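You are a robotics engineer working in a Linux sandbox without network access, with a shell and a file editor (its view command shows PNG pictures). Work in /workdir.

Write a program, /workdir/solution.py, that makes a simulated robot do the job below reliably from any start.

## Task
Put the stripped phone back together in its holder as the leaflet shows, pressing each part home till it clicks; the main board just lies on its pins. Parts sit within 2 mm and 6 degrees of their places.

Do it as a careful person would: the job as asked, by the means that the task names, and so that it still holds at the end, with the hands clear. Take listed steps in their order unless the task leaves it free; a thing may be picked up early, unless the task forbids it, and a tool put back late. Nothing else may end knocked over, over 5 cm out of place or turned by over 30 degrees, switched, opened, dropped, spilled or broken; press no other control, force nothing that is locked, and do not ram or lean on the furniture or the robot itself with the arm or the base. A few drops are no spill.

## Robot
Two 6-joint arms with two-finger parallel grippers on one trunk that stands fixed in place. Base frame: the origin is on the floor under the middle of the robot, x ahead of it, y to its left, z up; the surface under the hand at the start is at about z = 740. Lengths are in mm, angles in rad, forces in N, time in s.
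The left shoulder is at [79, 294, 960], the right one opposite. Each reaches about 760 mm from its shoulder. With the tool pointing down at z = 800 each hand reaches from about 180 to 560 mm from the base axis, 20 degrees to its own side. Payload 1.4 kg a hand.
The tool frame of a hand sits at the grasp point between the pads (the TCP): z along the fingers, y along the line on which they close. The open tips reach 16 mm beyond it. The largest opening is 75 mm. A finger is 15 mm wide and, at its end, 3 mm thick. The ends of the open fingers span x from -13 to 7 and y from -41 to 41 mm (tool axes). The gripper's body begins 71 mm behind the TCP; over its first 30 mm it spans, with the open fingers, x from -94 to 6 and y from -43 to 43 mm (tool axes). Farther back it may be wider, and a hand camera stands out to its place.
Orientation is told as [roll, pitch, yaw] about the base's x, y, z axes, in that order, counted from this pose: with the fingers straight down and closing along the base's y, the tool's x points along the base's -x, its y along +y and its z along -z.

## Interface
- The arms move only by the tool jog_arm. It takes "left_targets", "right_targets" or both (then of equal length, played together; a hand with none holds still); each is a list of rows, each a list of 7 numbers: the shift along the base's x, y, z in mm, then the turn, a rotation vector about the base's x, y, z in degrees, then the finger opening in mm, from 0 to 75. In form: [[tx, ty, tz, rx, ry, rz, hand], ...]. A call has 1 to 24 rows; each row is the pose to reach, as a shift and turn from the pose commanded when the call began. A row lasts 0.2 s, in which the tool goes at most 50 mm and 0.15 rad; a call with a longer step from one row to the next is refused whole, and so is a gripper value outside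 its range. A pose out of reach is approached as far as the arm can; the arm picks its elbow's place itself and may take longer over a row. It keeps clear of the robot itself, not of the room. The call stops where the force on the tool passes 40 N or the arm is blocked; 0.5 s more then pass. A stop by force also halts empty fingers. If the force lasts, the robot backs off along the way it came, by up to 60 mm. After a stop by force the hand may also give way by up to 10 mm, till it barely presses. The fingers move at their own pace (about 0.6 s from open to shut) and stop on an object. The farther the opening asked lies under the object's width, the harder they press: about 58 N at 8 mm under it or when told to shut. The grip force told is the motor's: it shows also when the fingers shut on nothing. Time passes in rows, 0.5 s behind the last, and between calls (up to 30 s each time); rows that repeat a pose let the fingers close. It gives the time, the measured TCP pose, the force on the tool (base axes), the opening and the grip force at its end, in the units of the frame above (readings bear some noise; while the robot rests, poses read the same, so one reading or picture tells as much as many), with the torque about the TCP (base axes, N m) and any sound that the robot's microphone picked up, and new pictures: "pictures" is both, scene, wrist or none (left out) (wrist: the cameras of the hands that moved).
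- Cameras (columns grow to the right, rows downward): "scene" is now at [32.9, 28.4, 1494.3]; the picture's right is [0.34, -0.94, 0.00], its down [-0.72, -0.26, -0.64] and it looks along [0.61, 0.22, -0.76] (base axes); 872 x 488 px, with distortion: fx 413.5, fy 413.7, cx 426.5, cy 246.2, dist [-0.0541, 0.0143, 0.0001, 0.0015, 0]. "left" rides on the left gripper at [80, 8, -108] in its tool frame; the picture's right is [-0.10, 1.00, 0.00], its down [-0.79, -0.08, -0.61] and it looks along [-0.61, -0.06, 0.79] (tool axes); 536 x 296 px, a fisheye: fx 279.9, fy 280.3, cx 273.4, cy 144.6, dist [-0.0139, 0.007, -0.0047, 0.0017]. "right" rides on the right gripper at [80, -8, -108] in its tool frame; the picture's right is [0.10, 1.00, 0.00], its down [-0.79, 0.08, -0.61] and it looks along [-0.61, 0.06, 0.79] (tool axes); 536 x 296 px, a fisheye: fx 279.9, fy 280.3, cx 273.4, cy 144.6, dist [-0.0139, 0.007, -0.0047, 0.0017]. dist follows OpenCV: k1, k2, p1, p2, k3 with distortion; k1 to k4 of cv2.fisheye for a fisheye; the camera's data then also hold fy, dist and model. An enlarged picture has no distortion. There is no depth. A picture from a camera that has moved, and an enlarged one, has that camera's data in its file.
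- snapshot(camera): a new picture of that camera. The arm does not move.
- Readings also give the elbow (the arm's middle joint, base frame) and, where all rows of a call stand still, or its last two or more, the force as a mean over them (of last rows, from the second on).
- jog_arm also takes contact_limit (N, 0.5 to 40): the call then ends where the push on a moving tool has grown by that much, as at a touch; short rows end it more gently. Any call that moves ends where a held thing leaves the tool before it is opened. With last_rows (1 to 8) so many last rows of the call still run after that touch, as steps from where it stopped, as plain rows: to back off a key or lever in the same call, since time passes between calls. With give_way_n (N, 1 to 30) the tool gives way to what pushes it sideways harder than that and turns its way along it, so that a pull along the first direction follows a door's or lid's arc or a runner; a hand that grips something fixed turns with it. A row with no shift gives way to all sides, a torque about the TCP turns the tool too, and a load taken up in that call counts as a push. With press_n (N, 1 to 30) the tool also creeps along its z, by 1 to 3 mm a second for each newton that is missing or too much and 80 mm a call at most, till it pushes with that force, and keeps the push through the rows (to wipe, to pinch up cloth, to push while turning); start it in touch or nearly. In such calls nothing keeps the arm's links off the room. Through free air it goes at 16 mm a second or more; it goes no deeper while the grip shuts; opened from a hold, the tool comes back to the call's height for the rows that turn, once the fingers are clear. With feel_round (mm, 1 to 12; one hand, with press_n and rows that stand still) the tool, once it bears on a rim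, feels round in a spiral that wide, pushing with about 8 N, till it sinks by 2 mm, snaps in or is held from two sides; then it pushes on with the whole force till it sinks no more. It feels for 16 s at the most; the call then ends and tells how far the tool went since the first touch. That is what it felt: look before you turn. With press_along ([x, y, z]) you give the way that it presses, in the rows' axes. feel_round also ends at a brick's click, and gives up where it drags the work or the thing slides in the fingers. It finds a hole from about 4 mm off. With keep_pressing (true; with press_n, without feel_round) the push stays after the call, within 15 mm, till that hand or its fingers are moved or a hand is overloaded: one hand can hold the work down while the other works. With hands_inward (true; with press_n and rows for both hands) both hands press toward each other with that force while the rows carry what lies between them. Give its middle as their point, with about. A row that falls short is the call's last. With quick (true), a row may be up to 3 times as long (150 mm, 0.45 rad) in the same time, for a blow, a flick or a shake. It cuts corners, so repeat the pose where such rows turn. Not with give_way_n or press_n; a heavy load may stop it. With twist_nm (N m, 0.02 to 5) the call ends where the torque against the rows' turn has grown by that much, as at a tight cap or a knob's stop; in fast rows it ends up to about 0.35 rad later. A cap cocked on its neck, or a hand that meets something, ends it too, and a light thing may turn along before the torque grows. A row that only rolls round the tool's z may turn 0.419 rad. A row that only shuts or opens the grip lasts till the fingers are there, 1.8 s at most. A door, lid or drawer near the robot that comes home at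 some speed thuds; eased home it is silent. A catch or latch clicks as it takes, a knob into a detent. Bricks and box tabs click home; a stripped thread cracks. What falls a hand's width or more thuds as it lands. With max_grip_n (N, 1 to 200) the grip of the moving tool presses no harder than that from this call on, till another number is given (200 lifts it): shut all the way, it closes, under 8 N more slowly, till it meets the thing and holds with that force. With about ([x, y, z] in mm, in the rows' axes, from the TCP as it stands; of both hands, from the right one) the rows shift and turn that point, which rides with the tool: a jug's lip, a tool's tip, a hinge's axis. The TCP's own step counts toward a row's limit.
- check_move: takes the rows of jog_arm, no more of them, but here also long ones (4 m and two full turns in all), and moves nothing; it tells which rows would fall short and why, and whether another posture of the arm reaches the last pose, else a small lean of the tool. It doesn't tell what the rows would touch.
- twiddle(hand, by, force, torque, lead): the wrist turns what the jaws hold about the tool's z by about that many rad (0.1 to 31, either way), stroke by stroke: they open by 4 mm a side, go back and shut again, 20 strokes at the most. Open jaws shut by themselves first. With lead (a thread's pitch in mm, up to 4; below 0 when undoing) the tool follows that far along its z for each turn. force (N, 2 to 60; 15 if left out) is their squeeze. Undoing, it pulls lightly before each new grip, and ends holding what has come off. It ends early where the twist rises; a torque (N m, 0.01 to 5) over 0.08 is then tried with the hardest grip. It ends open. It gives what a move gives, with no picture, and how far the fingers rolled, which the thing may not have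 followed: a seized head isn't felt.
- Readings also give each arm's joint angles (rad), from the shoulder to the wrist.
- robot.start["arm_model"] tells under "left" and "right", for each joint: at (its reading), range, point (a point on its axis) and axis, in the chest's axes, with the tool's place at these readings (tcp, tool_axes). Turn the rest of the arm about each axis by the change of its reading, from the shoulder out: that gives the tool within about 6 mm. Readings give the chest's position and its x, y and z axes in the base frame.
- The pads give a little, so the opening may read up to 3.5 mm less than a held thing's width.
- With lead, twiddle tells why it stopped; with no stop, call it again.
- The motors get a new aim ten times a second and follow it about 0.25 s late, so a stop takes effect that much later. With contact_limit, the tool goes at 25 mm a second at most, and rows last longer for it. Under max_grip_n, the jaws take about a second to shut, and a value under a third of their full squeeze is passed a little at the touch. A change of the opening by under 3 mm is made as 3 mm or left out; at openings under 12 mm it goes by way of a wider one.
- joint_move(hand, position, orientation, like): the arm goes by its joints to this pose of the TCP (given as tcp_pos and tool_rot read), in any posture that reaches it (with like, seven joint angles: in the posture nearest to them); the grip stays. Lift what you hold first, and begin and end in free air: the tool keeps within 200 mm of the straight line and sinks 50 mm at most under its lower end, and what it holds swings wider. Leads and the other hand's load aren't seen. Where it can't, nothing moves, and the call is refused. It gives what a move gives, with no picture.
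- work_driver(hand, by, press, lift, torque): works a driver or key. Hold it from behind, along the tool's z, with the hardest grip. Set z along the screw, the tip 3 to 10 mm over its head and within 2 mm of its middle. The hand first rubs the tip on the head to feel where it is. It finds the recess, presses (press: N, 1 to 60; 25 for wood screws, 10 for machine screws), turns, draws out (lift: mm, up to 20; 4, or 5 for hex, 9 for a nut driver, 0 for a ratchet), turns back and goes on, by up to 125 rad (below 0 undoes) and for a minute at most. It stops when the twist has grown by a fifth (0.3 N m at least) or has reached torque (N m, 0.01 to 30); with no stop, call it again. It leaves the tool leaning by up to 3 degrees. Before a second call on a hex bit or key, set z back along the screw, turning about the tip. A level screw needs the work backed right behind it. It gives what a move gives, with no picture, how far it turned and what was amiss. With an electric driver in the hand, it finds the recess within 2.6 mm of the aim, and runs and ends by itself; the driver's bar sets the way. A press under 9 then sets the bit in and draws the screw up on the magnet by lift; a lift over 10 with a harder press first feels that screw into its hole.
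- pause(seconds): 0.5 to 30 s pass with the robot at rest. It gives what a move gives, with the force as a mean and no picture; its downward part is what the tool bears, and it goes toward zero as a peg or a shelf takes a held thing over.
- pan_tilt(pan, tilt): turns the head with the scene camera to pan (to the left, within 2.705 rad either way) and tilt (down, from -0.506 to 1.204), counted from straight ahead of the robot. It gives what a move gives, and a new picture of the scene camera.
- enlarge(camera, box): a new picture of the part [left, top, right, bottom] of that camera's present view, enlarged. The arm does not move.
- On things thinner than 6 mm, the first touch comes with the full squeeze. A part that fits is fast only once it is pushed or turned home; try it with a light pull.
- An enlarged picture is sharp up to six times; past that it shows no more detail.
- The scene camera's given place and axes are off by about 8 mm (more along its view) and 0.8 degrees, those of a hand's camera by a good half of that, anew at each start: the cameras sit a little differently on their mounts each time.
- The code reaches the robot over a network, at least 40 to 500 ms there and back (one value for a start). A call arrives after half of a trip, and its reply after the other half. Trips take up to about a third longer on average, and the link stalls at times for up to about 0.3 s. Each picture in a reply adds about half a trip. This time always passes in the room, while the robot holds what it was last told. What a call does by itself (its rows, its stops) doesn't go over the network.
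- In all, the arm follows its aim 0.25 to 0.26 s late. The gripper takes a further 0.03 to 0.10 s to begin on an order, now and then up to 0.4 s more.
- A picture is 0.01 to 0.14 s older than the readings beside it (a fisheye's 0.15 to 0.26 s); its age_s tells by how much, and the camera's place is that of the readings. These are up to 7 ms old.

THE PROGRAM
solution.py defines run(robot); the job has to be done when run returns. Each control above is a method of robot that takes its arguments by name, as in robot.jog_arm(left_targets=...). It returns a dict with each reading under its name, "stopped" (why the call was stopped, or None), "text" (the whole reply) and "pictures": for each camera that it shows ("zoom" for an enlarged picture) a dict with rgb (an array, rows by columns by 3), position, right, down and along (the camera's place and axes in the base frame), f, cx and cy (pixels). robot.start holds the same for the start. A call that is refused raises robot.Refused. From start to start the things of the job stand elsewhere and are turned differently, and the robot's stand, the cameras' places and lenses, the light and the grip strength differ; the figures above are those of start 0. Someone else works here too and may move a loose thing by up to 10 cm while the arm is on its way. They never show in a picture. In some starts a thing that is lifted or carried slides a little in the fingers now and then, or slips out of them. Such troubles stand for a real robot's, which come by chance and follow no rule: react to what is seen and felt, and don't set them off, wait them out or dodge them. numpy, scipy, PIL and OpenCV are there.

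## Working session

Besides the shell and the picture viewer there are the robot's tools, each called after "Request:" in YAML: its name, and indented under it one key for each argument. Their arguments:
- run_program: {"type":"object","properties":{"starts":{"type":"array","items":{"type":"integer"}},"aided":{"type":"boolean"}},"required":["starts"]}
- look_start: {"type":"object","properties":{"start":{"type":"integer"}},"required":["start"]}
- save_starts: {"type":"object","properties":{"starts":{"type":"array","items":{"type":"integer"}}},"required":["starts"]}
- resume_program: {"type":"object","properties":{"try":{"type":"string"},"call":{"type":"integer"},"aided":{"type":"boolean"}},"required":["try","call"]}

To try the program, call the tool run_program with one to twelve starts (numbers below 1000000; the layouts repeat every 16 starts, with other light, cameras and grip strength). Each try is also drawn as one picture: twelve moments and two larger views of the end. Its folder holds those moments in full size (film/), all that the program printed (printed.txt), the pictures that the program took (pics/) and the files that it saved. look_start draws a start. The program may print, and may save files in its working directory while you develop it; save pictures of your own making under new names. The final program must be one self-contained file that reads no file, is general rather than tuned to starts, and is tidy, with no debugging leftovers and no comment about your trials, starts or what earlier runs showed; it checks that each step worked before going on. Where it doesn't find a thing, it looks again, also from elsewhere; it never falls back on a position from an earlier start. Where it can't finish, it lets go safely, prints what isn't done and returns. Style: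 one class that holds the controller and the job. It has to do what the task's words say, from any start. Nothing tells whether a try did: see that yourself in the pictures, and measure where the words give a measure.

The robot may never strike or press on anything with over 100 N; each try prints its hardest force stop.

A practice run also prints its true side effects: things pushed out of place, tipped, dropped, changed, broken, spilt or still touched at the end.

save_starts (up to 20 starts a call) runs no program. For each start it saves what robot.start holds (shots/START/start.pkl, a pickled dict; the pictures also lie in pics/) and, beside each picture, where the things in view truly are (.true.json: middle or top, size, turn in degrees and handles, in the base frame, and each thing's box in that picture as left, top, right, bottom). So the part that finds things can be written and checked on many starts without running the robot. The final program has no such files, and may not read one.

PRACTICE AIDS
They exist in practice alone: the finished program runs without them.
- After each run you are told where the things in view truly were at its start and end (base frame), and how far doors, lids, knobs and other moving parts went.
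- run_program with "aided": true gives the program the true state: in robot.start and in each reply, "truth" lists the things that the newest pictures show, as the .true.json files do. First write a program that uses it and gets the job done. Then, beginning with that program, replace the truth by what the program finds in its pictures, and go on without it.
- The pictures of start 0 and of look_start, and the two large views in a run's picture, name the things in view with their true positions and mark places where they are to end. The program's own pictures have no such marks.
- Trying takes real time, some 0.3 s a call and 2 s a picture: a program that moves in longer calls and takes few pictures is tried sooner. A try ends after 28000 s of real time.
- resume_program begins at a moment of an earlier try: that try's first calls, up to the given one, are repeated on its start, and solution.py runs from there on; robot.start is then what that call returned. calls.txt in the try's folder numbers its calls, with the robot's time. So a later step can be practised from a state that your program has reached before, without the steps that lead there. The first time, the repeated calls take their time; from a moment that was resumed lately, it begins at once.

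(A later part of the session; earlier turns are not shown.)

```bash
cd /workdir; sed -n 470,932p p4.py; cat p5.py
```

```text
    def overview(self):
        """A picture of the mat from the head, with the holder's pose in it."""
        for arm in self.arms:
            self.park(arm)
        self.order("pan_tilt", pan=self.pans[0], tilt=0.97)
        view = view_of(self.reading["pictures"]["scene"])
        holder = search(view, HOLDER, inv(view.given) @ pose(500, 0, 740 - MAT), (220, 320))[0][1]
        view = self.close_up(holder, 640)
        result = self.match(view, self.phone, [], holder, variances(4, 4, 14, 0.015, 0.015, 0.06))
        if result.share < 0.55:
            self.pans.append(self.pans.pop(0))
            raise Trouble("the holder is not to be seen")
        return view, result.place

    def close_up(self, place, width):
        """An enlarged picture from the head, about that wide at a pose in its camera's axes."""
        view = view_of(self.reading["pictures"]["scene"])
        return self.enlarge("scene", project(view, place[:3, 3]), *np.array([1, 0.56]) * width * view.f / place[2, 3])

    def sharpened(self, view, holder):
        return mosaic(view, [self.close_up(holder @ pose(x, 0, STAND), 380) for x in (-135, 135)])

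    def survey(self):
        """Find the holder with the scene camera: the first time with all parts, later to follow where it went."""
        view, holder = self.overview()
        self.landmark = pose(*(view.given @ holder)[:3, 3], yaw_of(view.given @ holder))
        if not self.bench:
            self.state[:4] = *self.landmark[:3, 3], yaw_of(self.landmark)
            self.take_stock(self.sharpened(view, holder), holder)
        shift = levelled(inv(pose(*self.state[:4])) @ self.head_error @ self.landmark, 0)
        if norm(twist_of(shift) * [1, 1, 0, 0, 0, 80]) > 4:
            moved = pose(*self.state[:4]) @ shift
            self.state[:4] = *moved[:3, 3], yaw_of(moved)
            self.spread[:4, :4] += variances(2, 2, 0, 0.015)
            self.bench = [(model, inv(shift) @ place) for model, place in self.bench]
            self.places = {name: place if self.in_guides(name) else inv(shift) @ place
                           for name, place in self.places.items()}
        self.adrift = False
        return view, holder

    def take_stock(self, view, holder):
        """Find the parts, the plainest to see first: the cover lies on the mat, the others on small stands."""
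        self.bench = [(BENCH, np.eye(4))]
        levels = {name: MAT if name == "back cover" else STAND for name in PARTS}
        options = [(score, name, inv(holder) @ place) for name, item in PARTS.items()
                   for score, place in search(view, item, holder @ pose(z=levels[name]), (290, 150), count=8)]
        for _, name, place in sorted(options, key=lambda option: -option[0]):
            if name not in self.places and self.ground(name, place) < MAT + 1:
                self.places[name] = place
                if levels[name] == STAND:
                    stand = prism(rect(0, 0, *0.8 * PARTS[name].size[:2]), MAT - STAND, 0)
                    self.bench.append((build((stand, "mat"), shade=0), place))

    def lose(self, name, place):
        """A part is gone from that place."""
        self.places.pop(name, None)
        self.misses.append(place)

    def find(self, name):
        """Seek a part all over the bench, and note the likeliest place: near where it was, and not yet tried."""
        view, holder = self.survey()
        view = self.sharpened(view, holder)
        scene = [(model, holder @ place) for model, place in self.things() + self.bench[:1]]
        options = [(0.45, PARTS[name], levelled(last, self.ground(name, last))) for last in self.misses[:1]]
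        for item in (item for item in POSTURES[name] if item.size[2] < 5 * item.size[:2].min()):
            for score, place in search(view, item, holder @ pose(z=STAND), (310, 170), count=4 if item.tilt else 10):
                place = self.rested(name, inv(holder) @ place, inv(holder)[:3, 3])
                way = apart(place, self.misses[0]) if self.misses else 0
                score += 0.6 * evidence(view, item.model, holder @ place, scene) - way / 1500
                options.append((score - 0.15 * bool(item.tilt), item, place))
        tries = [sum(apart(place, miss) < 10 for miss in self.misses[1:]) for _, _, place in options]
        best = np.argmax([option[0] - 0.25 * tried for option, tried in zip(options, tries)])
        _, self.parts[name], self.places[name] = options[best]
        self.vague.add(name)
        if any(tries):
            self.pans.append(self.pans.pop(0))

    def rested(self, name, place, eye):
        """That pose, moved along the line of sight from above till it lies on something."""
        ray = (place[:3, 3] - eye) / (place[2, 3] - eye[2])
        for z in np.arange(10, MAT - 8, -2):
            there = pose(*ray * (z - place[2, 3])) @ place
            if self.ground(name, there) > z - 1:
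                break
        return levelled(there, z)

    def spot(self, arm, name):
        """Measure where a part lies with a hand's camera; if it is not just where it was thought, seek it nearby."""
        item, place = self.parts[name], self.places[name]
        if name not in self.vague:
            turn, tilted = 0.04 if item.turns else 1e-3, tilt_of(place) > 0.03
            own = variances(2, 2, 1, 0.05, 0.05, turn) if tilted else variances(2, 2, 0.2, 0.004, 0.004, turn)
            found = self.observe(arm, self.look(arm, self.corners(name, place, 8)), name, place, own, needed=0.76)
            if found is not None:
                return found
        view, camera = self.look(arm, self.corners(name, place, 30)), self.camera(arm)
        best = max((self.likeliest(arm, view, name, posture) for posture in POSTURES[name]),
                   key=lambda result: result.worth + 0.1 * (not result.item.tilt) + 0.05 * (result.item is item))
        self.vague.discard(name)
        if best.worth > max(0.6, 0.8 - 0.07 * len(self.misses)):
            self.parts[name] = best.item
            found = self.observe(arm, view, name, camera @ best.place, loosely(best.item, best.place))
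            if found is not None:
                real = found @ best.item.frame
                self.parts[name] = min(POSTURES[name], key=lambda posture: tilt_of(real @ inv(posture.frame)))
                found = real @ inv(self.parts[name].frame)
                ground = self.ground(name, found)
                return levelled(found, ground) if tilt_of(found) < 0.1 and abs(found[2, 3] - ground) < 2 else found
        self.lose(name, place)
        raise Trouble("it is not where it was")

    def likeliest(self, arm, view, name, item):
        """The best fit of a part in one posture, near where it is thought to be; it may lie aslant."""
        scene, back, place = self.scene_of(arm, name), inv(self.camera(arm)), self.places[name]

        def tried(guess):
            result = self.match(view, item.model, scene, guess, loosely(item, guess))
            explained = evidence(view, item.model, result.place, scene)
            result.item, result.worth = item, result.share * min(1, result.count / 45) + 0.5 * explained
            return result

        guesses = [guess for _, guess in search(view, item, back @ levelled(place, place[2, 3]), (35, 35), count=3)]
        guesses += [back @ place] * (item is self.parts[name])
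        results = sorted(map(tried, guesses), key=lambda result: -result.worth)
        if results[0].share < 0.88:
            top = pose(z=item.size[2])
            turns = [(0.5, 0, 0), (-0.5, 0, 0), (0, 0.5, 0), (0, -0.5, 0), (0, 0, 1.57), (0, 0, 3.14), (0, 0, -1.57)]
            results += [tried(results[0].place @ top @ motion([0, 0, 0, *turn]) @ inv(top)) for turn in turns]
        return max(results, key=lambda result: result.worth)

    def seen_in_hand(self, arm, view):
        load = arm.load
        result = self.match(view, PARTS[load.name].model, self.scene_of(arm, load.name), inv(arm.mount) @ load.taken,
                            load.spread, load.spread + load.slide)
        if result.share < 0.4:
            raise Trouble("it is not clear how it sits in the fingers")
        return arm.mount @ result.place

    def check_load(self, arm, view):
        """Measure how the part sits in the fingers; if it seems to have slid, look again before another background."""
        load, place = arm.load, self.seen_in_hand(arm, view)
        if differ(load.place, place, load.spread):
            self.lift(arm, self.lowest(arm, arm.angles) + 3)
            view = self.look(arm, self.corners(load.name, self.tool(arm) @ place, 10))
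            first, place = place, self.seen_in_hand(arm, view)
            if differ(load.place, place, load.spread):
                if differ(first, place, load.spread):
                    raise Trouble("it is not clear how it sits in the fingers")
                load.taken = place
        load.place = place

    def look_over(self, arm, name):
        """Look at a part's seat, and at the part if it is in the fingers."""
        points = self.corners(name, PARTS[name].seat, 20)
        if arm.load:
            points = np.vstack([points, self.corners(name, self.tool(arm) @ arm.load.place, 3)])
        view = self.look(arm, points, 230)
        self.observe_holder(arm, view)
        if arm.load:
            self.check_load(arm, view)
        return view

    def inspect(self, arm, name):
        """See how a part lies at its seat."""
        self.vague.add(name)
        self.play(arm, [arm.angles], max(arm.opening, 60))
        view, place = self.look_over(arm, name), self.places[name]
        own = variances(0.8, 0.8, 1.2, 0.05, 0.05, 0.035 if PARTS[name].turns else 1e-3)
        found = self.observe(arm, view, name, levelled(place, PARTS[name].seat[2, 3] + 1), own, 7 * own, needed=0.5)
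        if found is None:
            raise Trouble("it is not to be seen in its seat")
        self.vague.remove(name)
        self.places[name] = self.settled(arm, name, found)

    def calibrate(self, arm):
        """Find how the hand's camera sits from the fingers, and the joints' offsets from views of the holder."""
        self.travel(arm, self.nearest(arm, fingers_at((arm.side * 170, -85, 50), arm.side * -1.0, -0.4, 0)), 66)
        view = self.look(arm, apply(self.tool(arm), [[6, -48, 20], [6, 48, 20], [-40, 0, -22]]))
        result = fit(view, lambda place: finger_outline(view, self.width(arm), place), inv(arm.mount),
                     carried(variances(4, 4, 6, 0.008, 0.008, 0.008), arm.mount))
        if result.share < 0.8:
            raise Trouble("the fingers are not to be seen")
        arm.mount = inv(result.place)
        for number, (y, z, turn, lean) in enumerate([(-35, 60, -1.2, -0.5), (-35, 45, 0.4, 0.3), (10, 30, 0, 0.55)]):
            self.travel(arm, self.nearest(arm, fingers_at((0, y, z), arm.side * turn, lean, 0)), 75)
            view = self.look(arm, stack(rect(0, 0, 70, 150), 0))
            if number == 0:
                holder = self.camera(arm) @ search(view, HOLDER, inv(self.camera(arm)), (50, 50), 0.14)[0][1]
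                self.absorb(arm, inv(holder) @ self.tool(arm))
            self.observe_holder(arm, view)
        self.head_error = pose(*self.state[:4]) @ inv(self.landmark)
        arm.calibrated = True

    def absorb(self, arm, tool):
        """Move the state, without making it surer, so that the tool has about that pose."""
        for _ in range(3):
            error, slope = slopes(lambda change: twist_of(inv(tool) @ self.tool(arm, change=change)), 40)
            own = variances(1, 1, 10, 0.05, 0.05, 0.05)
            self.state = self.state - self.spread @ slope.T @ solve(slope @ self.spread @ slope.T + own, error)

    # -- planning

    def grasps(self, name):
        """The ways to hold a part, the best first: a hand that leans back a little sees and grips best.
        Where the part has been sought in vain, another side is preferred. One that lies face down is taken near
        the end that rises as the hand leans over the other way."""
        item, found, failed = self.parts[name], [], self.plan if len(self.misses) > 1 else None
        leans = np.radians(range(-42, 45, 12) if item.tilt else range(-34, 45, 4))
        for lean, arm, turn in itertools.product(leans, self.arms, np.radians(range(0, 360, 90 if item.turns else 15))):
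            width, length = item.size[1::-1] if abs(np.sin(turn)) > 0.5 else item.size[:2]
            back = np.sign(lean) * np.clip(length / 2 - 6, 0, 20) * (item.tilt > 2) if item.tilt else item.back
            frame = pose(z=item.size[2], yaw=turn) @ pose(y=-back)
            in_vain = failed is not None and arm is failed.arm and np.cos(turn - failed.turn) > 0.7
            if width < 66:
                found.append(Record(arm=arm, turn=turn, lean=lean, width=width, frame=frame, landing=None,
                                    tool=frame @ fingers_at((0, 0, 0), 0, lean, item.grip),
                                    cost=1.3 * abs(lean + 0.25) - 0.3 + 0.6 * in_vain))
        return sorted(found, key=lambda grasp: grasp.cost)

    def strain(self, name, grasp, place, spare=3.5):
        """What it costs to be near the end of the arm's reach, and near other things, with the part at that place."""
        room = leeway(grasp.arm, self.angles_for(grasp.arm, place @ grasp.tool))
        if room < 0.02:
            return np.inf
        clear = self.clearance(apply(place @ grasp.tool, hand_points(grasp.width + spare)), name)
        return 250 * max(0, 0.14 - room) ** 2 + 2.5 * max(0, 0.8 - clear)

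    def best_way(self, name, grasps, start, goal):
        """The cheapest plan to take the part from a place to a goal."""
        item, best = self.parts[name], Record(total=np.inf)
        turns = item.turns or 12
        for grasp in grasps:
            if grasp.cost >= best.total:
                break
            cost = grasp.cost + self.strain(name, grasp, goal @ pose(z=item.mouth / 2))
            for number in sorted(range(turns), key=lambda number: min(number, turns - number)):
                place = start @ pose(yaw=2 * np.pi * number / turns)
                total = cost + 0.8 * bool(number and not item.turns)
                total += self.strain(name, grasp, place, 6) if total < best.total else np.inf
                if total < best.total:
                    best = Record(**vars(grasp), start=place, goal=goal, total=total)
        return best

    def ways_over(self, name, grasps, stops):
        """Single grasps, each with a goal, that tip a part toward its right side over a free place: so far that it
        falls on that side or, if it is thick and lies face down, first onto an edge. The wrist stays over the mat
        or before it."""
        item, real, mat = self.parts[name], PARTS[name], inv(self.bench[0][1])
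        for grasp, side in itertools.product(grasps, range(4)):
            stands = item.tilt > 2 and real.size[1 - side % 2] < 5 * real.size[2]
            turn = tipped(real, side, np.pi / 2 if stands else 1.26 if item.tilt > 2 else 0.5)
            tool = turn @ inv(item.frame) @ grasp.tool
            drop = max(0, 4 - apply(tool, hand_points(grasp.width + 10))[:, 2].min())
            for stop in stops if drop < (12 if stands else 45) else ():
                goal, wrist = stop @ pose(z=drop) @ turn @ inv(item.frame), apply(mat @ stop @ tool, [0, 0, -200])
                if abs(wrist[0]) < 270 and wrist[1] < 90 and self.strain(name, grasp, goal, 10) < 0.1:
                    edge = POSTURES[name][2 + side]
                    landing = (edge, stop @ turn @ inv(edge.frame)) if stands else (real, stop)
                    yield [Record(**vars(grasp) | dict(cost=grasp.cost + drop / 20, landing=landing))], goal
                    break

    def make_plan(self, name):
        """How to take a part to its seat or turn it over, or else to a free place on the mat where it lies better."""
        item, start, grasps = self.parts[name], self.places[name], self.grasps(name)
        stops, ways = self.free_places(name, start), [(grasps, item.seat)]
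        if item.tilt:
            # The hands can lean farthest at the near corners of the mat.
            corners = sorted((self.bench[0][1] @ pose(x, -70) for x in (-160, 160)), key=lambda at: apart(at, start))
            stops = [stop for corner in corners for stop in self.free_places(name, corner)]
            ways = list(self.ways_over(name, grasps, stops))

        def onward(place):
            return min((self.best_way(name, some, place, goal) for some, goal in ways),
                       key=lambda plan: plan.total, default=Record(total=np.inf))

        best = onward(start)
        if best.total < (3 if item.tilt else 1.6):
            return best
        least, taking = best.total, [grasp for grasp in grasps if self.strain(name, grasp, start, 6) < 4]
        ways = [([grasp for grasp in some if self.strain(name, grasp, goal @ pose(z=item.mouth / 2)) < 4], goal)
                for some, goal in ways]
        for stop in stops:
            first = self.best_way(name, taking, start, stop)
            total = 0.5 + max(first.total, 0) + abs(yaw_of(stop)) / 4
            if total < least:
                total += np.clip(onward(stop).total, 0, 6 + 3 * abs(yaw_of(stop)))
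            if total < least:
                least, best = total, first
        if least == np.inf:
            self.lose(name, start)
            raise Trouble("it is out of reach")
        return best

    def outdated(self, name, plan):
        """Whether the part lies too differently from what a plan took for granted."""
        place = self.places[name]
        return (np.abs(self.corners(name, place) - self.corners(name, plan.start)).max() > 12
                or self.strain(name, plan, place, 6) > self.strain(name, plan, plan.start, 6) + 4)

    def free_places(self, name, near):
        """For each way round, the two free places for a part on the mat that lie nearest to a pose."""
        mat = self.bench[0][1]
        spots = [mat @ pose(x, y, MAT) for x in range(-220, 221, 20) for y in range(-80, 61, 20)]
        spots = sorted((spot for spot in spots if abs(spot[0, 3]) > 70), key=lambda spot: apart(spot, near))
        for yaw in np.radians(np.arange(-180, 180, 20)):
            turned = (pose(*spot[:3, 3], yaw) for spot in spots[:40])
            yield from itertools.islice((place for place in turned if self.ground(name, place, 7) < MAT + 1), 2)

    # -- the steps

    def pick(self, name):
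        plan = self.plan = self.make_plan(name)
        arm, item, place = plan.arm, self.parts[name], plan.start
        spare = min(self.room_for(name, place @ plan.tool, plan.width, 6, 26), 75 - plan.width)
        height = self.corners(name, place)[:, 2].max() + (24 if name in self.vague else 14)
        self.places[name] = place
        self.hover(arm, place @ plan.tool, height, plan.width + spare)
        place = self.places[name] = self.spot(arm, name)
        if self.parts[name] is not item or self.worth_pressing(name) or self.outdated(name, plan):
            return
        held, goal = inv(plan.tool) @ plan.frame, place @ plan.frame
        across = 0.4 if spare > 12 else 0.7
        self.line_up(arm, held, goal, [across, 0.5, 0.05, 12, 10, 10], 0.9, above=12)
        grounded = self.clearance(apply(pose(z=-1) @ place @ plan.tool, hand_points(self.width(arm))), name) < 0
        if spare < 16 or grounded:
            self.line_up(arm, held, goal, [across, 0.5, 0.4, 10, 10, 10], 0.7, above=item.grip + 3)
        if grounded:
            self.touch_down(arm, held, goal, shake=False)
            self.relax(arm)
        else:
            self.line_up(arm, held, goal, [across, 0.5, 0.9, 10, 10, 10], 0.5)
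        self.close_on(arm, name)
        taken = held @ inv(motion(self.offset(arm, held, goal) * [0, 1, 1, 1, 0, 0])) @ inv(plan.frame)
        spread = variances(0.25, 0.6, 0.6, 0.04, 0.02, 0.01 if item.turns else 1e-3)
        slide = variances(0.3, 2.5, 2, 0.25, 0.13, 0.03 if item.turns else 1e-3)
        arm.load = Record(name=name, taken=taken, place=taken, width=self.width(arm), origin=self.places.pop(name),
                          spread=carried(spread, plan.frame), slide=carried(slide, plan.frame), goal=plan.goal, tries=0)
        self.presses, self.misses = 0, []

    def close_on(self, arm, name):
        """Halt the fingers just short of the part before they shut: met at speed, it would tip."""
        for opening in (self.plan.width + 3.8, self.plan.width + 0.8, 0):
            self.play(arm, [arm.command] * 3, opening, max_grip_n=22)
        if not -2.5 < self.width(arm) - self.plan.width < 1.5:
            self.set_fingers(arm, max(self.width(arm), self.plan.width) + 6)
            self.lift(arm, self.corners(name, self.places[name])[:, 2].max() + 5)
            raise Trouble("the fingers did not take it squarely")

    def deliver(self, arm):
        """Take the part to its goal; if that fails again and again, lay it down to take it anew."""
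        load = arm.load
        load.tries += 1
        if load.tries > 2:
            self.set_aside(arm)
        elif load.goal is not PARTS[load.name].seat:
            self.set_down(arm, load.goal, self.plan.landing)
        else:
            self.insert(arm, load.name)
            self.release(arm, load.goal, 14)
            if not self.clicks:
                self.inspect(arm, load.name)

    def set_aside(self, arm):
        """Lay the part on the mat near where it was taken, best turned as it belongs."""
        load = arm.load
        self.set_down(arm, min(self.free_places(load.name, load.origin), default=load.origin,
                               key=lambda place: self.strain(load.name, self.plan, place, 8) + abs(yaw_of(place))))

    def set_down(self, arm, place, landing=None):
        """Lay the part at a place; if it is tipped there, landing is its posture and pose once it has been let go."""
        name, level, ground = arm.load.name, pose(*place[:3, 3]), (landing[1] if landing else place)[2, 3]
        held = axes_at((inv(self.plan.tool) @ inv(place))[:3, :3].T, arm.load.place[:3, 3])
        self.hover(arm, level @ inv(held), ground + HOVER)
        with suppress(Trouble):
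            self.line_up(arm, held, level, [0.4, 0.4, 0.1, 15, 15, 5], 1.0, above=6)
            if self.corners(name, place)[:, 2].min() > ground + 3:
                self.line_up(arm, held, level, [0.2, 0.2, 0.4, 25, 25, 5], 0.8)
            else:
                self.touch_down(arm, held, level, shake=False)
        if arm.load:
            self.relax(arm)
            self.release(arm, place, 50)
            self.parts[name], self.places[name] = landing or (self.parts[name], levelled(self.places[name], ground))

    def insert(self, arm, name):
        """Line the part up over its seat and lower it, till it is seen to stand in its guides."""
        item = PARTS[name]
        mouth, reach = item.seat @ pose(z=item.mouth), item.size[:2] / 2
        weights = [1, 1, 0.12, max(reach[1], 14), reach[0], norm(reach) if item.turns else 2]
        self.hover(arm, mouth @ self.plan.tool, item.seat[2, 3] + HOVER)
        self.look_over(arm, name)
        self.line_up(arm, arm.load.place, mouth, weights, 0.7, above=6)
        for allowed in (1.0, 1.2, 1.5, 1.9):
            self.look_over(arm, name)
            self.line_up(arm, arm.load.place, mouth, weights, 0.25, above=5)
            self.touch_down(arm, arm.load.place, item.seat)
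            self.look_over(arm, name)
            place = self.settled(arm, name, self.tool(arm) @ arm.load.place)
            centred = self.astray(name, place)[0] < allowed * max(1, item.mouth / 2.7)
            if self.clicks or centred and place[2, 3] < mouth[2, 3] + 2.2:
                return
            self.lift(arm, mouth[2, 3] + 2)
        raise Trouble("it does not find its guides")

    def release(self, arm, goal, widest):
        """Let go and rise from where the hand stood: a finger that opens against a wall pushes the hand aside
        and stays beside the part."""
        name, place, rest = arm.load.name, self.tool(arm) @ arm.load.place, arm.angles
        self.places[name], arm.load = place, None
        self.vague.add(name)
        spare = self.room_for(name, pose(z=PROUD) @ goal @ self.plan.tool, self.width(arm), 4.2, widest)
        self.set_fingers(arm, self.width(arm) + spare)
        height = self.corners(name, place)[:, 2].max() + 5
        self.move(arm, self.raised(arm, rest, height + 10))
        self.lift(arm, height)
        self.unsettle(arm)

    def press_home(self, arm, name):
        """Press the part till it clicks; one that does not click is only touched, to make it settle."""
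        self.presses += 1
        self.vague.add(name)
        self.press(arm, name, PRESSES if PARTS[name].clicks else (4,))
        if not self.clicks:
            self.inspect(arm, name)

    def press_again(self, arm):
        """A fitted part has popped out of its seat: press them again, the nearest first, till one clicks."""
        self.clicks = 0
        for name in sorted(self.done, key=lambda name: apart(PARTS[name].seat, PARTS[self.done[-1]].seat)):
            if PARTS[name].clicks and not self.clicks:
                self.press(arm, name, PRESSES[:2])
        self.popped = False
        if not self.clicks:
            raise Trouble("a part was heard to pop, but none clicks again")

    def press(self, arm, name, forces):
        """Press on the part's top with the fingertips, which lean forward so that they bear on nothing else."""
        item = PARTS[name]
        top = item.seat @ pose(z=item.size[2] + 1)
        tools = [fingers_at((0, 0, 0), turn, lean, 0.01) for turn in (self.plan.turn, 0)
                 for lean in np.arange(np.clip(self.plan.lean, 0.07, 0.6), 0.85, 0.07)]
        held = inv(max(tools, key=lambda tool: min(0.05, leeway(arm, self.angles_for(arm, top @ tool)))))
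        offset = self.offset(arm, held, top)
        if norm(offset[:2]) > 20 or norm(offset[3:]) > 0.17:
            self.hover(arm, top @ inv(held), top[2, 3] + 12, 60)
            self.look_over(arm, name)
        self.set_fingers(arm, 12 if item.size.max() >= 18 else 4)
        self.line_up(arm, held, top, [1, 1, 0.1, 5, 5, 2], 0.7, above=7)
        self.touch_down(arm, held, top, shake=False)
        if norm(self.offset(arm, held, top)[:2]) < 0.3 * item.size[:2].min():
            self.push(arm, held, forces)
        self.lift(arm, top[2, 3] + 5)

    def push(self, arm, held, forces):
        """Bear on a pose in the hand harder and harder, till something clicks."""
        rest, (tool, jacobian) = arm.command, forward(arm, arm.angles)
        give = jacobian.T @ np.r_[0, 0, -1, np.cross(tool[:3, :3] @ held[:3, 3], [0, 0, -1])] / STIFFNESS
        for force in forces:
            if not self.clicks:
                self.play(arm, ramp(arm.command, rest + force * give, 3) + [rest + force * give] * 2)
        self.play(arm, ramp(arm.command, rest, 2) + [arm.angles])
        self.unsettle(arm)


def run(robot):
    PhoneAssembly(robot).run()
```

```bash
cd /workdir; cat dev.py; cat x8.py; cat x0.py; cat sv.py; cat wk.py; cat ed.py
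```

```text
import pickle, time, base64, traceback
CHECKPOINT = ''
np.set_printoptions(precision=2, suppress=True, linewidth=200)
NAMES = {'main board': 'main board', 'shield': 'processor shield', 'camera': 'camera unit', 'earpiece': 'earpiece unit', 'charging port': 'charging port unit',
         'loudspeaker': 'loudspeaker unit', 'motor': 'vibration motor', 'battery': 'slim battery', 'back cover': 'back cover'}


class Counting:
    def __init__(s, robot):
        s.r = robot; s.start = robot.start; s.Refused = robot.Refused; s.calls = 0; s.zooms = 0; s.truth = {}; s.log = []; s.real = []
    def __getattr__(s, k):
        def call(**kw):
            t = time.time(); r = getattr(s.r, k)(**kw); s.real.append(time.time() - t); s.calls += 1; s.zooms += k == 'enlarge'
            for t in r.get('truth') or []: s.truth[t['name']] = t
            s.log.append((k, kw, {a: b for a, b in r.items() if a != 'pictures'}))
            return r
        return call


def fmt(w):
    if isinstance(w, tuple): return '(' + ' '.join(map(fmt, w)) + ')'
    if isinstance(w, np.ndarray) and w.shape == (6,): return '[' + ' '.join(f'{v:.1f}' for v in w * [1, 1, 1, 57.3, 57.3, 57.3]) + ']'
    if isinstance(w, (float, np.floating)): return f'{w:.2f}'
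    return str(w)


class Dev(PhoneAssembly):
    def __init__(s, robot):
        s.fits = []; s.t0 = time.time(); s.moves = []; s.cks = {}; s.extra = []
        if CHECKPOINT:
            s.__dict__.update(pickle.loads(base64.b64decode(CHECKPOINT))); s.robot = Counting(robot); s.robot.calls = s.call0
            s.relink()
            if s.__dict__.get('plan') and s.plan.arm.load and np.allclose(s.plan.arm.load.goal, PARTS[s.plan.arm.load.name].seat): s.plan.arm.load.goal = PARTS[s.plan.arm.load.name].seat
        else: super().__init__(Counting(robot))
    def relink(s):
        s.parts = {n: POSTURES[n][s.__dict__.get('parts', {}).get(n, 0)] for n in PARTS}
    def keep(s):
        d = {k: v for k, v in s.__dict__.items() if k not in ('robot', 'fits', 't0', 'moves', 'cks', 'extra')}
        d['parts'] = {n: s.index(n) for n in PARTS}
        d['reading'] = {k: v for k, v in s.reading.items() if k != 'pictures'}; d['call0'] = s.robot.calls
        s.cks[s.robot.calls] = pickle.dumps(d)
    def true(s, name):
        t = s.robot.truth.get(NAMES[name]); return ('true', t['centre'], t['yaw'], t.get('tilt'), t['foot_top_z']) if t else ''
    def note(s, *w):
        print(f'[{s.robot.calls} {s.reading["time"]:.0f}s]', *map(fmt, w))
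    def next_step(s, name):
        s.keep(); s.note('-- step', name); super().next_step(name)
    def match(s, view, model, others, guess, *priors):
        r = super().match(view, model, others, guess, *priors); prior = r.prior
        keys = {id(s.phone): 'holder', id(FINGER): 'finger', id(PALM): 'palm', **{id(p.model): n + ('/%d' % k if k else '') for n, ps in POSTURES.items() for k, p in enumerate(ps)}}
        name = None if model is s.phone else keys.get(id(model), '?')
        if s.__dict__.get('quiet'): return r
        s.fits.append(dict(n=s.robot.zooms - 1, call=s.robot.calls, name=name, done=tuple(s.done), others=[(keys.get(id(m), m), p) for m, p in others], guess=guess, prior=prior, place=r.place, share=r.share))
        s.note(f'    fit#{len(s.fits) - 1}', (name or 'H') + ('' if prior is priors[0] else ' WIDE'), r.share, r.count, twist_of(inv(guess) @ r.place), 'sd', np.sqrt(np.diag(r.spread))[:3])
        return r
    def index(s, name, item=None):
        return [id(p) for p in POSTURES[name]].index(id(item or s.parts[name]))
    def snap(s, kind, name, arm=None):
        s.keep(); s.extra.append(dict(kind=kind, name=name, n=s.robot.zooms - 1, call=s.robot.calls, arm=arm and arm.name, state=s.cks.pop(s.robot.calls), truth=s.robot.truth.get(NAMES[name])))
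    def likeliest(s, arm, view, name, item):
        if not item.tilt: s.snap('spot', name, arm)
        s.quiet = True; t = time.process_time()
        try: r = super().likeliest(arm, view, name, item)
        finally: s.quiet = False
        p = s.camera(arm) @ r.place
        s.note('    posture', s.index(name, item), 'worth', r.worth, 'share', r.share, r.count, twist_of(p), 'cpu', time.process_time() - t); return r
    def spot(s, arm, name):
        p = super().spot(arm, name); s.note('SPOTTED', name, s.index(name), twist_of(p), 'tilt', round(np.degrees(tilt_of(p))), s.true(name)); return p
    def nudge(s, arm, step):
        before = s.joints(arm); fr = arm.friction.copy()
        super().nudge(arm, step)
        s.moves.append((arm.name, step, s.joints(arm) - before, fr, s.robot.calls))
    def take(s, reading):
        super().take(reading)
        if reading.get('heard'): s.note('HEARD', reading['heard'])
        if reading.get('stopped'): s.note('STOPPED', reading['stopped'], [s.width(a) for a in s.arms])
    def line_up(s, arm, held, goal, weights, tolerance, above=0.0):
        c = s.robot.calls
        try: super().line_up(arm, held, goal, weights, tolerance, above)
        finally: s.note('  lined', s.robot.calls - c, s.offset(arm, held, goal))
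    def make_plan(s, name):
        t = time.process_time(); p = super().make_plan(name)
        s.note('PLAN', name, p.arm.name, round(np.degrees(p.turn)), round(np.degrees(p.lean)), p.total, 'posture', s.index(name), 'LANDS %d' % s.index(name, p.landing[0]) if p.landing else '', 'from', twist_of(p.start), 'to', twist_of(p.goal), 'cpu', time.process_time() - t); return p
    def close_on(s, arm, name):
        try: super().close_on(arm, name)
        finally: s.note('  gripped', [(r[arm.name + '_opening'], r[arm.name + '_gripper_force']) for _, _, r in s.robot.log[-2:]], s.offset(arm, inv(s.plan.tool) @ s.plan.frame, s.places[name] @ s.plan.frame))
    def touch_down(s, arm, held, goal, shake=True):
        super().touch_down(arm, held, goal, shake); s.note('  down', s.offset(arm, held, goal), s.reading[arm.name + '_contact_force'])
    def look_over(s, arm, name):
        v = super().look_over(arm, name)
        if arm.load: s.note('  seen', s.offset(arm, arm.load.place, PARTS[name].seat), s.true(name))
        return v
    def inspect(s, arm, name):
        super().inspect(arm, name); s.note('  INSPECTED', twist_of(inv(PARTS[name].seat) @ s.places[name]), s.astray(name, s.places[name]), s.true(name))
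    def play(s, arm, path, opening=None, **o):
        super().play(arm, path, opening, **o)
        f = s.reading.get(arm.name + '_mean force')
        if f and f[2] > 12: s.note('  force', f, ((arm.command - arm.angles) * 1e3).round().astype(int).tolist())
    def calibrate(s, arm):
        super().calibrate(arm); s.note('CALIBRATED', s.state[:4], (s.state[arm.offsets] * 1e3).round().astype(int).tolist(), s.state[arm.slack])
    def find(s, name):
        t = time.process_time(); super().find(name); s.snap('find', name); s.note('FOUND', name, s.index(name), 'cpu', time.process_time() - t, twist_of(s.places[name]), s.true(name))
    def save(s):
        s.keep()
        pickle.dump(dict(fits=s.fits, moves=s.moves, log=s.robot.log, state=s.state, extra=s.extra, cks=s.cks, real=s.robot.real), open('log.pkl', 'wb'))
        print('calls', s.robot.calls, 'zooms', s.robot.zooms, 'sim', s.reading['time'], 'real', round(time.time() - s.t0), 'cpu', round(time.process_time()))


class X(Dev):
    """Turns each part face down on purpose, then lets the job recover it."""
    def __init__(s, robot):
        s.wreck = {n: 3 for n in PARTS}
        super().__init__(robot)
    def make_plan(s, name):
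        item, start = s.parts[name], s.places[name]
        if item.tilt > 2: s.wreck[name] = 0
        if not s.wreck[name]: return super().make_plan(name)
        t = time.process_time()
        real, mat, stops, ways = PARTS[name], inv(s.bench[0][1]), [q for x in (160, -160) for q in s.free_places(name, pose(x, -70))], []
        s.parts[name] = Record(**vars(item) | dict(tilt=item.tilt or (3 if real.size[:2].min() > 4.8 * real.size[2] else 1)))
        grasps = s.grasps(name); s.parts[name] = item
        grasps = [g for g in grasps if s.strain(name, g, start, 6) < 1]
        for grasp, side in itertools.product(grasps, range(4)):
            stands = not item.tilt and real.size[1 - side % 2] < 5 * real.size[2]
            turn = tipped(real, side, np.pi / 2 if stands else 2.6 if item.tilt else 1.88)
            turn = pose(z=-apply(turn, prism(rect(0, 0, *real.size[:2]), 0, real.size[2]))[:, 2].min()) @ turn
            if not stands: turn = pose(*-0.6 * apply(tipped(real, side, np.pi), [0, 0, 0])[:2]) @ turn
            tool = turn @ inv(item.frame) @ grasp.tool
            drop = max(0, 4 - apply(tool, hand_points(grasp.width + 10))[:, 2].min())
            for stop in stops if drop < (25 if stands else 60) else ():
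                goal, wrist = stop @ pose(z=drop) @ turn @ inv(item.frame), apply(mat @ stop @ tool, [0, 0, -200])
                if abs(wrist[0]) < 270 and wrist[1] < 90 and s.strain(name, grasp, goal, 10) < 0.1:
                    edge = POSTURES[name][2 + side]
                    landing = (edge, stop @ turn @ inv(edge.frame)) if stands else (POSTURES[name][1], stop)
                    ways.append(([Record(**vars(grasp) | dict(cost=grasp.cost + drop / 20, landing=landing, drop=drop))], goal))
                    break
        p = min((s.best_way(name, g, start, goal) for g, goal in ways), key=lambda p: p.total, default=None)
        if p is None or p.total > 6:
            s.note('NO WRECK', name); s.wreck[name] = 0; return super().make_plan(name)
        s.note('WRECK', name, p.arm.name, round(np.degrees(p.turn)), round(np.degrees(p.lean)), p.total, 'drop', p.drop, 'to', twist_of(p.goal), 'cpu', time.process_time() - t)
        return p
    def set_down(s, arm, place, landing=None):
        name = arm.load.name
        if landing and s.wreck[name]: s.wreck[name] -= 1
        super().set_down(arm, place, landing)
        s.robot.snapshot(camera='scene'); s.note('LAID', s.true(name))
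    def assemble(s, name):
        try: super().assemble(name)
        except Trouble as e:
            s.note('GAVE UP', name)
            for arm in s.arms:
                if arm.load: s.set_aside(arm)


def run(robot):
    import sys
    out = sys.stdout; sys.stdout = open('notes.txt', 'w')
    job = X(robot)
    try: job.run()
    except Exception: traceback.print_exc(file=sys.stdout)
    finally:
        job.save(); sys.stdout.close(); sys.stdout = out
        print(*open('notes.txt').read().splitlines()[-2:], sep='\n')


def run(robot):
    import sys
    out = sys.stdout; sys.stdout = open('notes.txt', 'w')
    job = Dev(robot)
    try: job.run()
    except Exception: traceback.print_exc(file=sys.stdout)
    finally:
        job.save(); sys.stdout.close(); sys.stdout = out
        print(*open('notes.txt').read().splitlines()[-2:], sep='\n')
# offline: all vague spots with truth posture vs. result of current code
import pickle,sys,glob,time,json,cv2,numpy as np,multiprocessing as mp
import solution as S
from solution import *
def loadpic(f):
    d=json.load(open(f[:-4]+'.json')); d['rgb']=cv2.imread(f)[...,::-1].copy(); return d
def cases(pats,kind='spot'):
    out=[]
    for run in sorted(sum((glob.glob('runs/'+p) for p in pats),[])):
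        L=pickle.load(open(run+'/log.pkl','rb')); F=sorted(glob.glob(run+'/pics/*_zoom.png'),key=lambda f:int(f.split('/')[-1].split('_')[0]))
        out+=[dict(e,run=run[5:],file=F[e['n']],files=F[e['n']-2:e['n']+1]) for e in L['extra'] if isinstance(e,dict) and e.get('kind')==kind]
    return out
def job(c):
    j=S.PhoneAssembly.__new__(S.PhoneAssembly); j.__dict__.update(pickle.loads(c['state'])); j.parts={n:POSTURES[n][k] for n,k in j.parts.items()}
    arm=[a for a in j.arms if a.name==c['arm']]; return j,arm and arm[0]
def tclass(c):
    t=c['truth']['tilt']; return 0 if t<45 else 1 if t>135 else 2
def terr(j,c,place,item):
    b=apply(pose(*j.state[:4])@place@item.frame,[0,0,PARTS[c['name']].size[2]/2]); return b-c['truth']['centre']
if __name__=='__main__':
    import collections
    C=cases(sys.argv[1:]); print(len(C)); print(sorted(collections.Counter((c['name'],tclass(c)) for c in C).items()))
import sys,re
last=0
for l in open(f'runs/{sys.argv[1]}/notes.txt'):
    if re.search('WRECK|PLAN|SPOTTED|FOUND|LAID|GAVE|^With|STOPPED|HEARD',l):
        l=re.sub(r'cpu [\d.]+','',l); l=re.sub(r'(-?\d+)\.\d\b',r'\1',l); l=l.replace("'true', ",'').replace('(true ','(')
        if len(sys.argv)>2 and not int(sys.argv[2])<=int((re.match(r'\[(\d+)',l) or [0,last])[1])<=int(sys.argv[3]):
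            last=(re.match(r'\[(\d+)',l) or [0,last])[1] if 'last' in dir() else 0; continue
        last=(re.match(r'\[(\d+)',l) or [0,last if 'last' in dir() else 0])[1]
        print(re.sub(r' \d+s\]',']',l).rstrip()[:150])
def sub(f,a,b):
    s=open(f).read(); assert s.count(a)==1,(f,a,s.count(a)); open(f,'w').write(s.replace(a,b))
def between(f,a,b,new):
    s=open(f).read(); i=s.index(a); k=s.index(b,i) if b else len(s); open(f,'w').write(s[:i]+new+s[k:])
```

```bash
cd /workdir; ls runs | tail -20; python3 wk.py 041_start0 | head -150
```

```text
039_start96
039_start97
039_start98
039_start99
040_start104
040_start105
040_start106
040_start107
040_start108
040_start109
040_start110
040_start111
040_start112
040_start113
040_start114
040_start115
041_start0
041_start13
041_start14
041_start8
[34] WRECK earpiece right 0 42 1.70 drop 14.54 to [155 -82 -10 -52 -90 90]
[36] SPOTTED earpiece 0 [105 69 -22 -0 -0 12] tilt 0 ([600, -130, 757] -78.00 0 [754, 760])
[75] LAID ([451, -173, 751] 31.00 90 [746, 757])
[77] WRECK earpiece right 180 -18 0.00 drop 4.39 to [160 -80 -23 -0 88 -156]
[82] SPOTTED earpiece 2 [148 -81 -30 0 0 121] tilt 0 ([451, -173, 751] 31.00 90 [746, 757])
[100] LAID ([443, -181, 749] 89.00 180 [746, 752])
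[100] PLAN earpiece right 90 -42 0.39 posture 1 LANDS 5 from [160 -80 -30 -0 -0 -180] to [172 -69 -19 104 37 -104]
[104] SPOTTED earpiece 3 [152 -88 -45 -0 -9 -0] tilt 9 ([443, -181, 749] 89.00 180 [746, 752])
[104] PLAN earpiece right 90 -18 1.04 posture 3 LANDS 0 from [152 -88 -45 -0 -9 -0] to [170 -76 -27 82 14 -139]
[109] SPOTTED earpiece 3 [153 -88 -45 1 -9 -0] tilt 9 ([443, -181, 749] 89.00 180 [746, 752])
[132] LAID ([455, -182, 749] -69.00 180 [746, 752])
[132] PLAN earpiece right 270 -34 1.25 posture 0  from [160 -80 -30 -0 -0 -160] to [13 53 0 0 0 0]
[136] SPOTTED earpiece 1 [158 -76 -30 -0 -0 -158] tilt 0 ([455, -182, 749] -69.00 180 [746, 752])
[136] PLAN earpiece right 90 -42 0.39 posture 1 LANDS 5 from [158 -76 -30 -0 -0 -158] to [172 -69 -19 104 37 -104]
[142] SPOTTED earpiece 1 [157 -76 -30 32 10 -156] tilt 24 ([455, -182, 749] -69.00 180 [746, 752])
[158] LAID ([466, -203, 749] -49.00 180 [746, 752])
[158] PLAN earpiece right 270 -18 -0.09 posture 5 LANDS 0 from [170 -71 -30 0 0 40] to [170 -76 -27 10 -60 18]
[161] SPOTTED earpiece 1 [178 -67 -30 0 0 41] tilt 0 ([466, -203, 749] -49.00 180 [746, 752])
[161] PLAN earpiece right 90 -42 0.39 posture 1 LANDS 5 from [178 -67 -30 0 0 41] to [172 -69 -19 104 37 -104]
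[166] SPOTTED earpiece 1 [179 -66 -30 -0 -0 41] tilt 0 ([466, -203, 749] -49.00 180 [746, 752])
[184] LAID ([458, -190, 756] -49.00 90 [746, 766])
[184] PLAN earpiece right 270 -18 -0.12 posture 5 LANDS 0 from [170 -71 -30 0 0 40] to [170 -76 -27 10 -60 18]
[187] SPOTTED earpiece 5 [166 -75 -32 -1 0 41] tilt 2 ([458, -190, 756] -49.00 90 [746, 766])
[206] LAID ([449, -184, 749] -71.00 0 [746, 752])
[206] PLAN earpiece right 0 30 0.71 posture 0  from [160 -80 -30 0 0 20] to [13 53 0 0 0 0]
[209] SPOTTED earpiece 0 [159 -82 -33 -0 -0 19] tilt 0 ([449, -184, 749] -71.00 0 [746, 752])
[248] HEARD snap
[250] WRECK camera left 0 42 1.58 drop 12.04 to [-114 -86 -10 -37 104 -104]
[255] SPOTTED camera 0 [-105 64 -22 -0 0 -17] tilt 0 ([595, 80, 758] -108.00 0 [754, 762])
[278] LAID ([445, 89, 754] 129.00 90 [746, 762])
[278] WRECK camera left 180 -18 -0.13 drop 1.82 to [160 -80 -26 -42 -50 90]
[282] SPOTTED camera 2 [-115 -88 -33 0 -2 -141] tilt 2 ([445, 89, 754] 129.00 90 [746, 762])
[301] LAID ([446, -170, 750] 8.00 180 [746, 754])
[301] PLAN camera right 0 -42 0.59 posture 1 LANDS 2 from [160 -80 -30 0 0 -80] to [173 -72 -17 80 -46 -46]
[306] SPOTTED camera 1 [140 -87 -34 -14 19 -79] tilt 22 ([446, -170, 750] 8.00 180 [746, 754])
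[306] PLAN camera right 180 -30 3.30 posture 1  from [140 -87 -34 -14 19 -79] to [-120 -80 -30 0 0 -20]
[311] SPOTTED camera 1 [146 -86 -30 0 0 97] tilt 0 ([446, -170, 750] 8.00 180 [746, 754])
[311] PLAN camera right 0 -42 0.59 posture 1 LANDS 2 from [146 -86 -30 0 0 -82] to [173 -72 -17 80 -46 -46]
[317] SPOTTED camera 1 [146 -87 -31 -4 -8 97] tilt 8 ([446, -170, 750] 8.00 180 [746, 754])
[317] PLAN camera right 0 -42 0.59 posture 1 LANDS 2 from [146 -87 -31 7 -4 -82] to [173 -72 -17 80 -46 -46]
[320] SPOTTED camera 1 [145 -86 -32 11 -4 -82] tilt 11 ([446, -170, 750] 8.00 180 [746, 754])
[341] LAID ([455, -189, 754] 19.00 90 [746, 762])
[341] PLAN camera right 0 -18 -0.09 posture 2 LANDS 0 from [169 -74 -30 0 -0 -60] to [168 -75 -25 55 -32 -54]
[344] SPOTTED camera 2 [167 -76 -35 6 -2 -71] tilt 7 ([455, -189, 754] 19.00 90 [746, 762])
[363] LAID ([448, -181, 750] 30.00 0 [746, 754])
[363] PLAN camera right 0 34 0.80 posture 0  from [160 -80 -30 0 0 -60] to [-15 51 0 0 0 0]
[366] SPOTTED camera 0 [159 -82 -30 0 0 120] tilt 0 ([448, -181, 750] 30.00 0 [746, 754])
[366] PLAN camera right 270 -14 -0.25 posture 0  from [159 -82 -30 0 0 120] to [160 -80 -30 0 0 0]
[370] SPOTTED camera 0 [158 -84 -30 -0 -0 120] tilt 0 ([448, -181, 750] 30.00 0 [746, 754])
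[386] LAID ([451, -185, 750] -90.00 0 [746, 754])
[386] PLAN camera right 0 34 0.80 posture 0  from [160 -82 -30 0 0 -0] to [-15 51 0 0 0 0]
[390] SPOTTED camera 0 [161 -79 -33 -0 -0 0] tilt 1 ([451, -185, 750] -90.00 0 [746, 754])
[435] HEARD snap
[437] WRECK charging port right 90 42 1.58 drop 12.04 to [153 -85 -10 31 -86 31]
[440] SPOTTED charging port 0 [109 9 -22 0 0 -69] tilt 0 ([540, -133, 757] -160.00 0 [754, 760])
[469] LAID ([448, -173, 754] -50.00 90 [746, 762])
[469] WRECK charging port right 270 -18 -0.05 drop 1.82 to [160 -80 -26 10 -58 18]
[473] SPOTTED charging port 3 [149 -85 -32 -0 -0 40] tilt 1 ([448, -173, 754] -50.00 90 [746, 762])
[491] LAID ([448, -173, 749] 109.00 180 [746, 752])
[491] PLAN charging port right 90 -42 0.59 posture 1 LANDS 5 from [160 -80 -30 -0 -0 -160] to [170 -70 -17 104 37 -104]
[494] SPOTTED charging port 1 [147 -85 -34 -8 1 -160] tilt 6 ([448, -173, 749] 109.00 180 [746, 752])
[494] PLAN charging port right 270 -6 3.28 posture 1  from [147 -85 -34 -8 1 -160] to [160 -80 -30 0 0 0]
[498] SPOTTED charging port 1 [148 -84 -33 -6 -1 -160] tilt 5 ([448, -173, 749] 109.00 180 [746, 752])
[519] LAID ([450, -183, 749] -89.00 180 [746, 752])
[519] PLAN charging port right 90 -42 0.59 posture 1 LANDS 5 from [158 -84 -30 -0 -0 -178] to [170 -70 -17 104 37 -104]
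[522] SPOTTED charging port 2 [157 -86 -37 -32 3 2] tilt 32 ([450, -183, 749] -89.00 180 [746, 752])
[522] PLAN charging port right 0 30 0.71 posture 2  from [157 -86 -37 -32 3 2] to [160 -80 -30 0 0 -40]
[525] SPOTTED charging port 2 [157 -85 -37 -32 2 3] tilt 32 ([450, -183, 749] -89.00 180 [746, 752])
[542] LAID ([448, -184, 749] -127.00 180 [746, 752])
[542] PLAN charging port right 0 -18 -0.06 posture 2 LANDS 0 from [161 -82 -30 0 0 -40] to [167 -75 -24 55 -32 -54]
[545] SPOTTED charging port 1 [159 -86 -30 0 0 -37] tilt 0 ([448, -184, 749] -127.00 180 [746, 752])
[545] PLAN charging port right 90 42 1.48 posture 1 LANDS 3 from [159 -86 -30 0 0 -37] to [170 -70 -12 31 -86 31]
[549] SPOTTED charging port 1 [159 -86 -30 -0 0 -36] tilt 0 ([448, -184, 749] -127.00 180 [746, 752])
[595] LAID ([471, -198, 749] -45.00 180 [746, 752])
[597] PLAN charging port right 90 -18 -0.06 posture 3 LANDS 0 from [168 -72 -30 0 0 -140] to [168 -76 -25 82 14 -139]
[602] SPOTTED charging port 1 [173 -63 -30 -0 -0 -135] tilt 0 ([471, -198, 749] -45.00 180 [746, 752])
[602] PLAN charging port right 90 -42 0.60 posture 1 LANDS 5 from [173 -63 -30 0 0 44] to [170 -70 -17 104 37 -104]
[607] SPOTTED charging port 1 [174 -62 -30 0 -0 44] tilt 0 ([471, -198, 749] -45.00 180 [746, 752])
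[625] LAID ([460, -189, 754] -49.00 90 [746, 762])
[625] PLAN charging port right 270 -18 -0.07 posture 5 LANDS 0 from [168 -72 -30 0 0 40] to [168 -76 -25 10 -60 18]
[628] SPOTTED charging port 5 [164 -74 -30 0 0 40] tilt 0 ([460, -189, 754] -49.00 90 [746, 762])
[647] LAID ([455, -184, 749] -71.00 0 [746, 752])
[647] PLAN charging port right 90 6 0.20 posture 0  from [160 -80 -30 0 0 20] to [0 -52 0 0 0 0]
[651] SPOTTED charging port 0 [160 -78 -30 0 0 18] tilt 0 ([455, -184, 749] -71.00 0 [746, 752])
[683] HEARD snap
[685] WRECK motor left 90 -42 0.79 drop 9.29 to [154 -82 -15 116 20 -116]
[689] SPOTTED motor 0 [-105 -56 -22 0 -0 -0] tilt 0 ([475, 80, 757] -90.00 0 [754, 760])
With the motor: the fingers did not take it squarely.
[699] WRECK motor left 90 -42 0.79 drop 9.29 to [154 -82 -15 116 20 -116]
[703] SPOTTED motor 2 [-118 -59 -34 -8 -5 -74] tilt 10 ([473, 92, 752] -165.00 90 [744, 761])
[703] WRECK motor left 0 18 0.63 drop 3.88 to [-139 -80 -24 -25 70 -124]
[707] SPOTTED motor 2 [-116 -60 -33 -7 -7 -75] tilt 10 ([473, 92, 752] -165.00 90 [744, 761])
[718] STOPPED stopped in row 2 (left hand): the held thing left the tool; the commanded pose is now the measured one [0, 3]
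With the motor: the left arm was stopped.
[721] WRECK motor left 0 18 0.63 drop 3.88 to [-139 -80 -24 -25 70 -124]
[725] SPOTTED motor 2 [-116 -61 -33 -6 -7 -77] tilt 9 ([471, 90, 752] -168.00 90 [744, 759])
With the motor: the fingers did not take it squarely.
[735] WRECK motor left 0 18 0.63 drop 3.88 to [-139 -80 -24 -25 70 -124]
[738] SPOTTED motor 2 [-115 -60 -32 -7 -8 -82] tilt 11 ([472, 90, 752] -174.00 90 [743, 760])
With the motor: the fingers did not take it squarely.
[751] WRECK motor left 0 18 0.63 drop 3.88 to [-139 -80 -24 -25 70 -124]
[754] SPOTTED motor 2 [-116 -59 -32 -7 -8 -83] tilt 10 ([473, 90, 752] -175.00 90 [744, 761])
With the motor: the fingers did not take it squarely.
[764] WRECK motor left 0 18 0.63 drop 3.88 to [-139 -80 -24 -25 70 -124]
[767] SPOTTED motor 2 [-116 -60 -32 -7 -6 -82] tilt 9 ([472, 90, 752] -173.00 90 [743, 760])
[778] STOPPED stopped in row 1 (left hand): the held thing left the tool; the commanded pose is now the measured one [0, 3]
With the motor: the left arm was stopped.
[781] WRECK motor left 0 18 0.63 drop 3.88 to [-139 -80 -24 -25 70 -124]
[784] SPOTTED motor 2 [-114 -60 -32 -6 -7 -82] tilt 9 ([473, 89, 752] -173.00 90 [743, 760])
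With the motor: the fingers did not take it squarely.
[795] WRECK motor left 0 18 0.63 drop 3.88 to [-139 -80 -24 -25 70 -124]
[798] SPOTTED motor 2 [-115 -60 -32 -5 -7 -82] tilt 9 ([473, 89, 752] -173.00 90 [743, 760])
With the motor: the fingers did not take it squarely.
[811] WRECK motor left 0 18 0.63 drop 3.88 to [-139 -80 -24 -25 70 -124]
[814] SPOTTED motor 2 [-115 -60 -32 -5 -7 -82] tilt 9 ([472, 89, 752] -173.00 90 [743, 760])
With the motor: the fingers did not take it squarely.
[826] WRECK motor left 0 18 0.63 drop 3.88 to [-139 -80 -24 -25 70 -124]
[829] SPOTTED motor 2 [-113 -59 -32 -5 -7 -82] tilt 9 ([474, 88, 752] -172.00 90 [743, 760])
With the motor: the fingers did not take it squarely.
[840] WRECK motor left 0 18 0.63 drop 3.88 to [-139 -80 -24 -25 70 -124]
[843] SPOTTED motor 2 [-114 -59 -32 -6 -6 -83] tilt 8 ([473, 88, 752] -174.00 90 [743, 760])
With the motor: the fingers did not take it squarely.
[852] WRECK motor left 0 18 0.63 drop 3.88 to [-139 -80 -24 -25 70 -124]
[855] SPOTTED motor 2 [-114 -58 -32 -5 -6 -84] tilt 8 ([474, 87, 752] -175.00 90 [743, 760])
With the motor: the fingers did not take it squarely.
[868] WRECK motor left 0 18 0.63 drop 3.88 to [-139 -80 -24 -25 70 -124]
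[871] SPOTTED motor 2 [-113 -58 -32 -6 -7 -88] tilt 9 ([474, 87, 752] -179.00 90 [743, 760])
With the motor: the fingers did not take it squarely.
[882] WRECK motor left 180 -18 -0.00 drop 3.88 to [159 -80 -24 -42 -50 90]
[887] SPOTTED motor 2 [-113 -58 -32 -6 -8 -88] tilt 9 ([475, 87, 752] -179.00 90 [743, 760])
[894] STOPPED stopped in row 3 (left hand): the held thing left the tool; the commanded pose is now the measured one [0, 3]
With the motor: the left arm was stopped.
[897] WRECK motor left 180 -18 -0.02 drop 3.88 to [159 -80 -24 -42 -50 90]
[900] SPOTTED motor 2 [-114 -57 -33 -6 -7 -89] tilt 9 ([475, 87, 752] -180.00 90 [743, 760])
With the motor: the fingers did not take it squarely.
[909] WRECK motor left 180 -18 -0.02 drop 3.88 to [159 -80 -24 -42 -50 90]
[912] SPOTTED motor 2 [-114 -57 -33 -8 -8 -90] tilt 11 ([476, 87, 752] -180.00 90 [743, 760])
With the motor: the fingers did not take it squarely.
[922] WRECK motor left 180 -18 -0.02 drop 3.88 to [159 -80 -24 -42 -50 90]
[925] SPOTTED motor 2 [-114 -57 -33 -8 -7 -90] tilt 10 ([476, 87, 752] -180.00 90 [743, 760])
[945] LAID ([447, -173, 749] 50.00 0 [746, 752])
[945] PLAN motor right 180 -42 0.79 posture 1 LANDS 4 from [160 -80 -30 0 0 100] to [160 -67 -15 0 -127 127]
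With the motor: it is not where it was.
[955] FOUND motor 0  [160 -80 -30 0 0 100] ([447, -173, 749] 50.00 0 [746, 752])
[955] PLAN motor right 285 -10 -0.20 posture 0  from [160 -80 -30 0 0 100] to [-17 -52 0 0 0 0]
[958] SPOTTED motor 0 [148 -86 -30 0 0 100] tilt 0 ([447, -173, 749] 50.00 0 [746, 752])
[995] HEARD snap
[997] WRECK loudspeaker right 270 -42 0.74 drop 8.29 to [154 -84 -15 31 -86 31]
[1000] SPOTTED loudspeaker 0 [104 -52 -22 -0 0 24] tilt 0 ([481, -130, 757] -65.00 0 [754, 760])
[1023] LAID ([437, -168, 749] 129.00 180 [746, 752])Traceback (most recent call last):
  File "/workdir/wk.py", line 9, in <module>
    print(re.sub(r' \d+s\]',']',l).rstrip()[:150])
    ~~~~~^^^^^^^^^^^^^^^^^^^^^^^^^^^^^^^^^^^^^^^^^
BrokenPipeError: [Errno 32] Broken pipe
```

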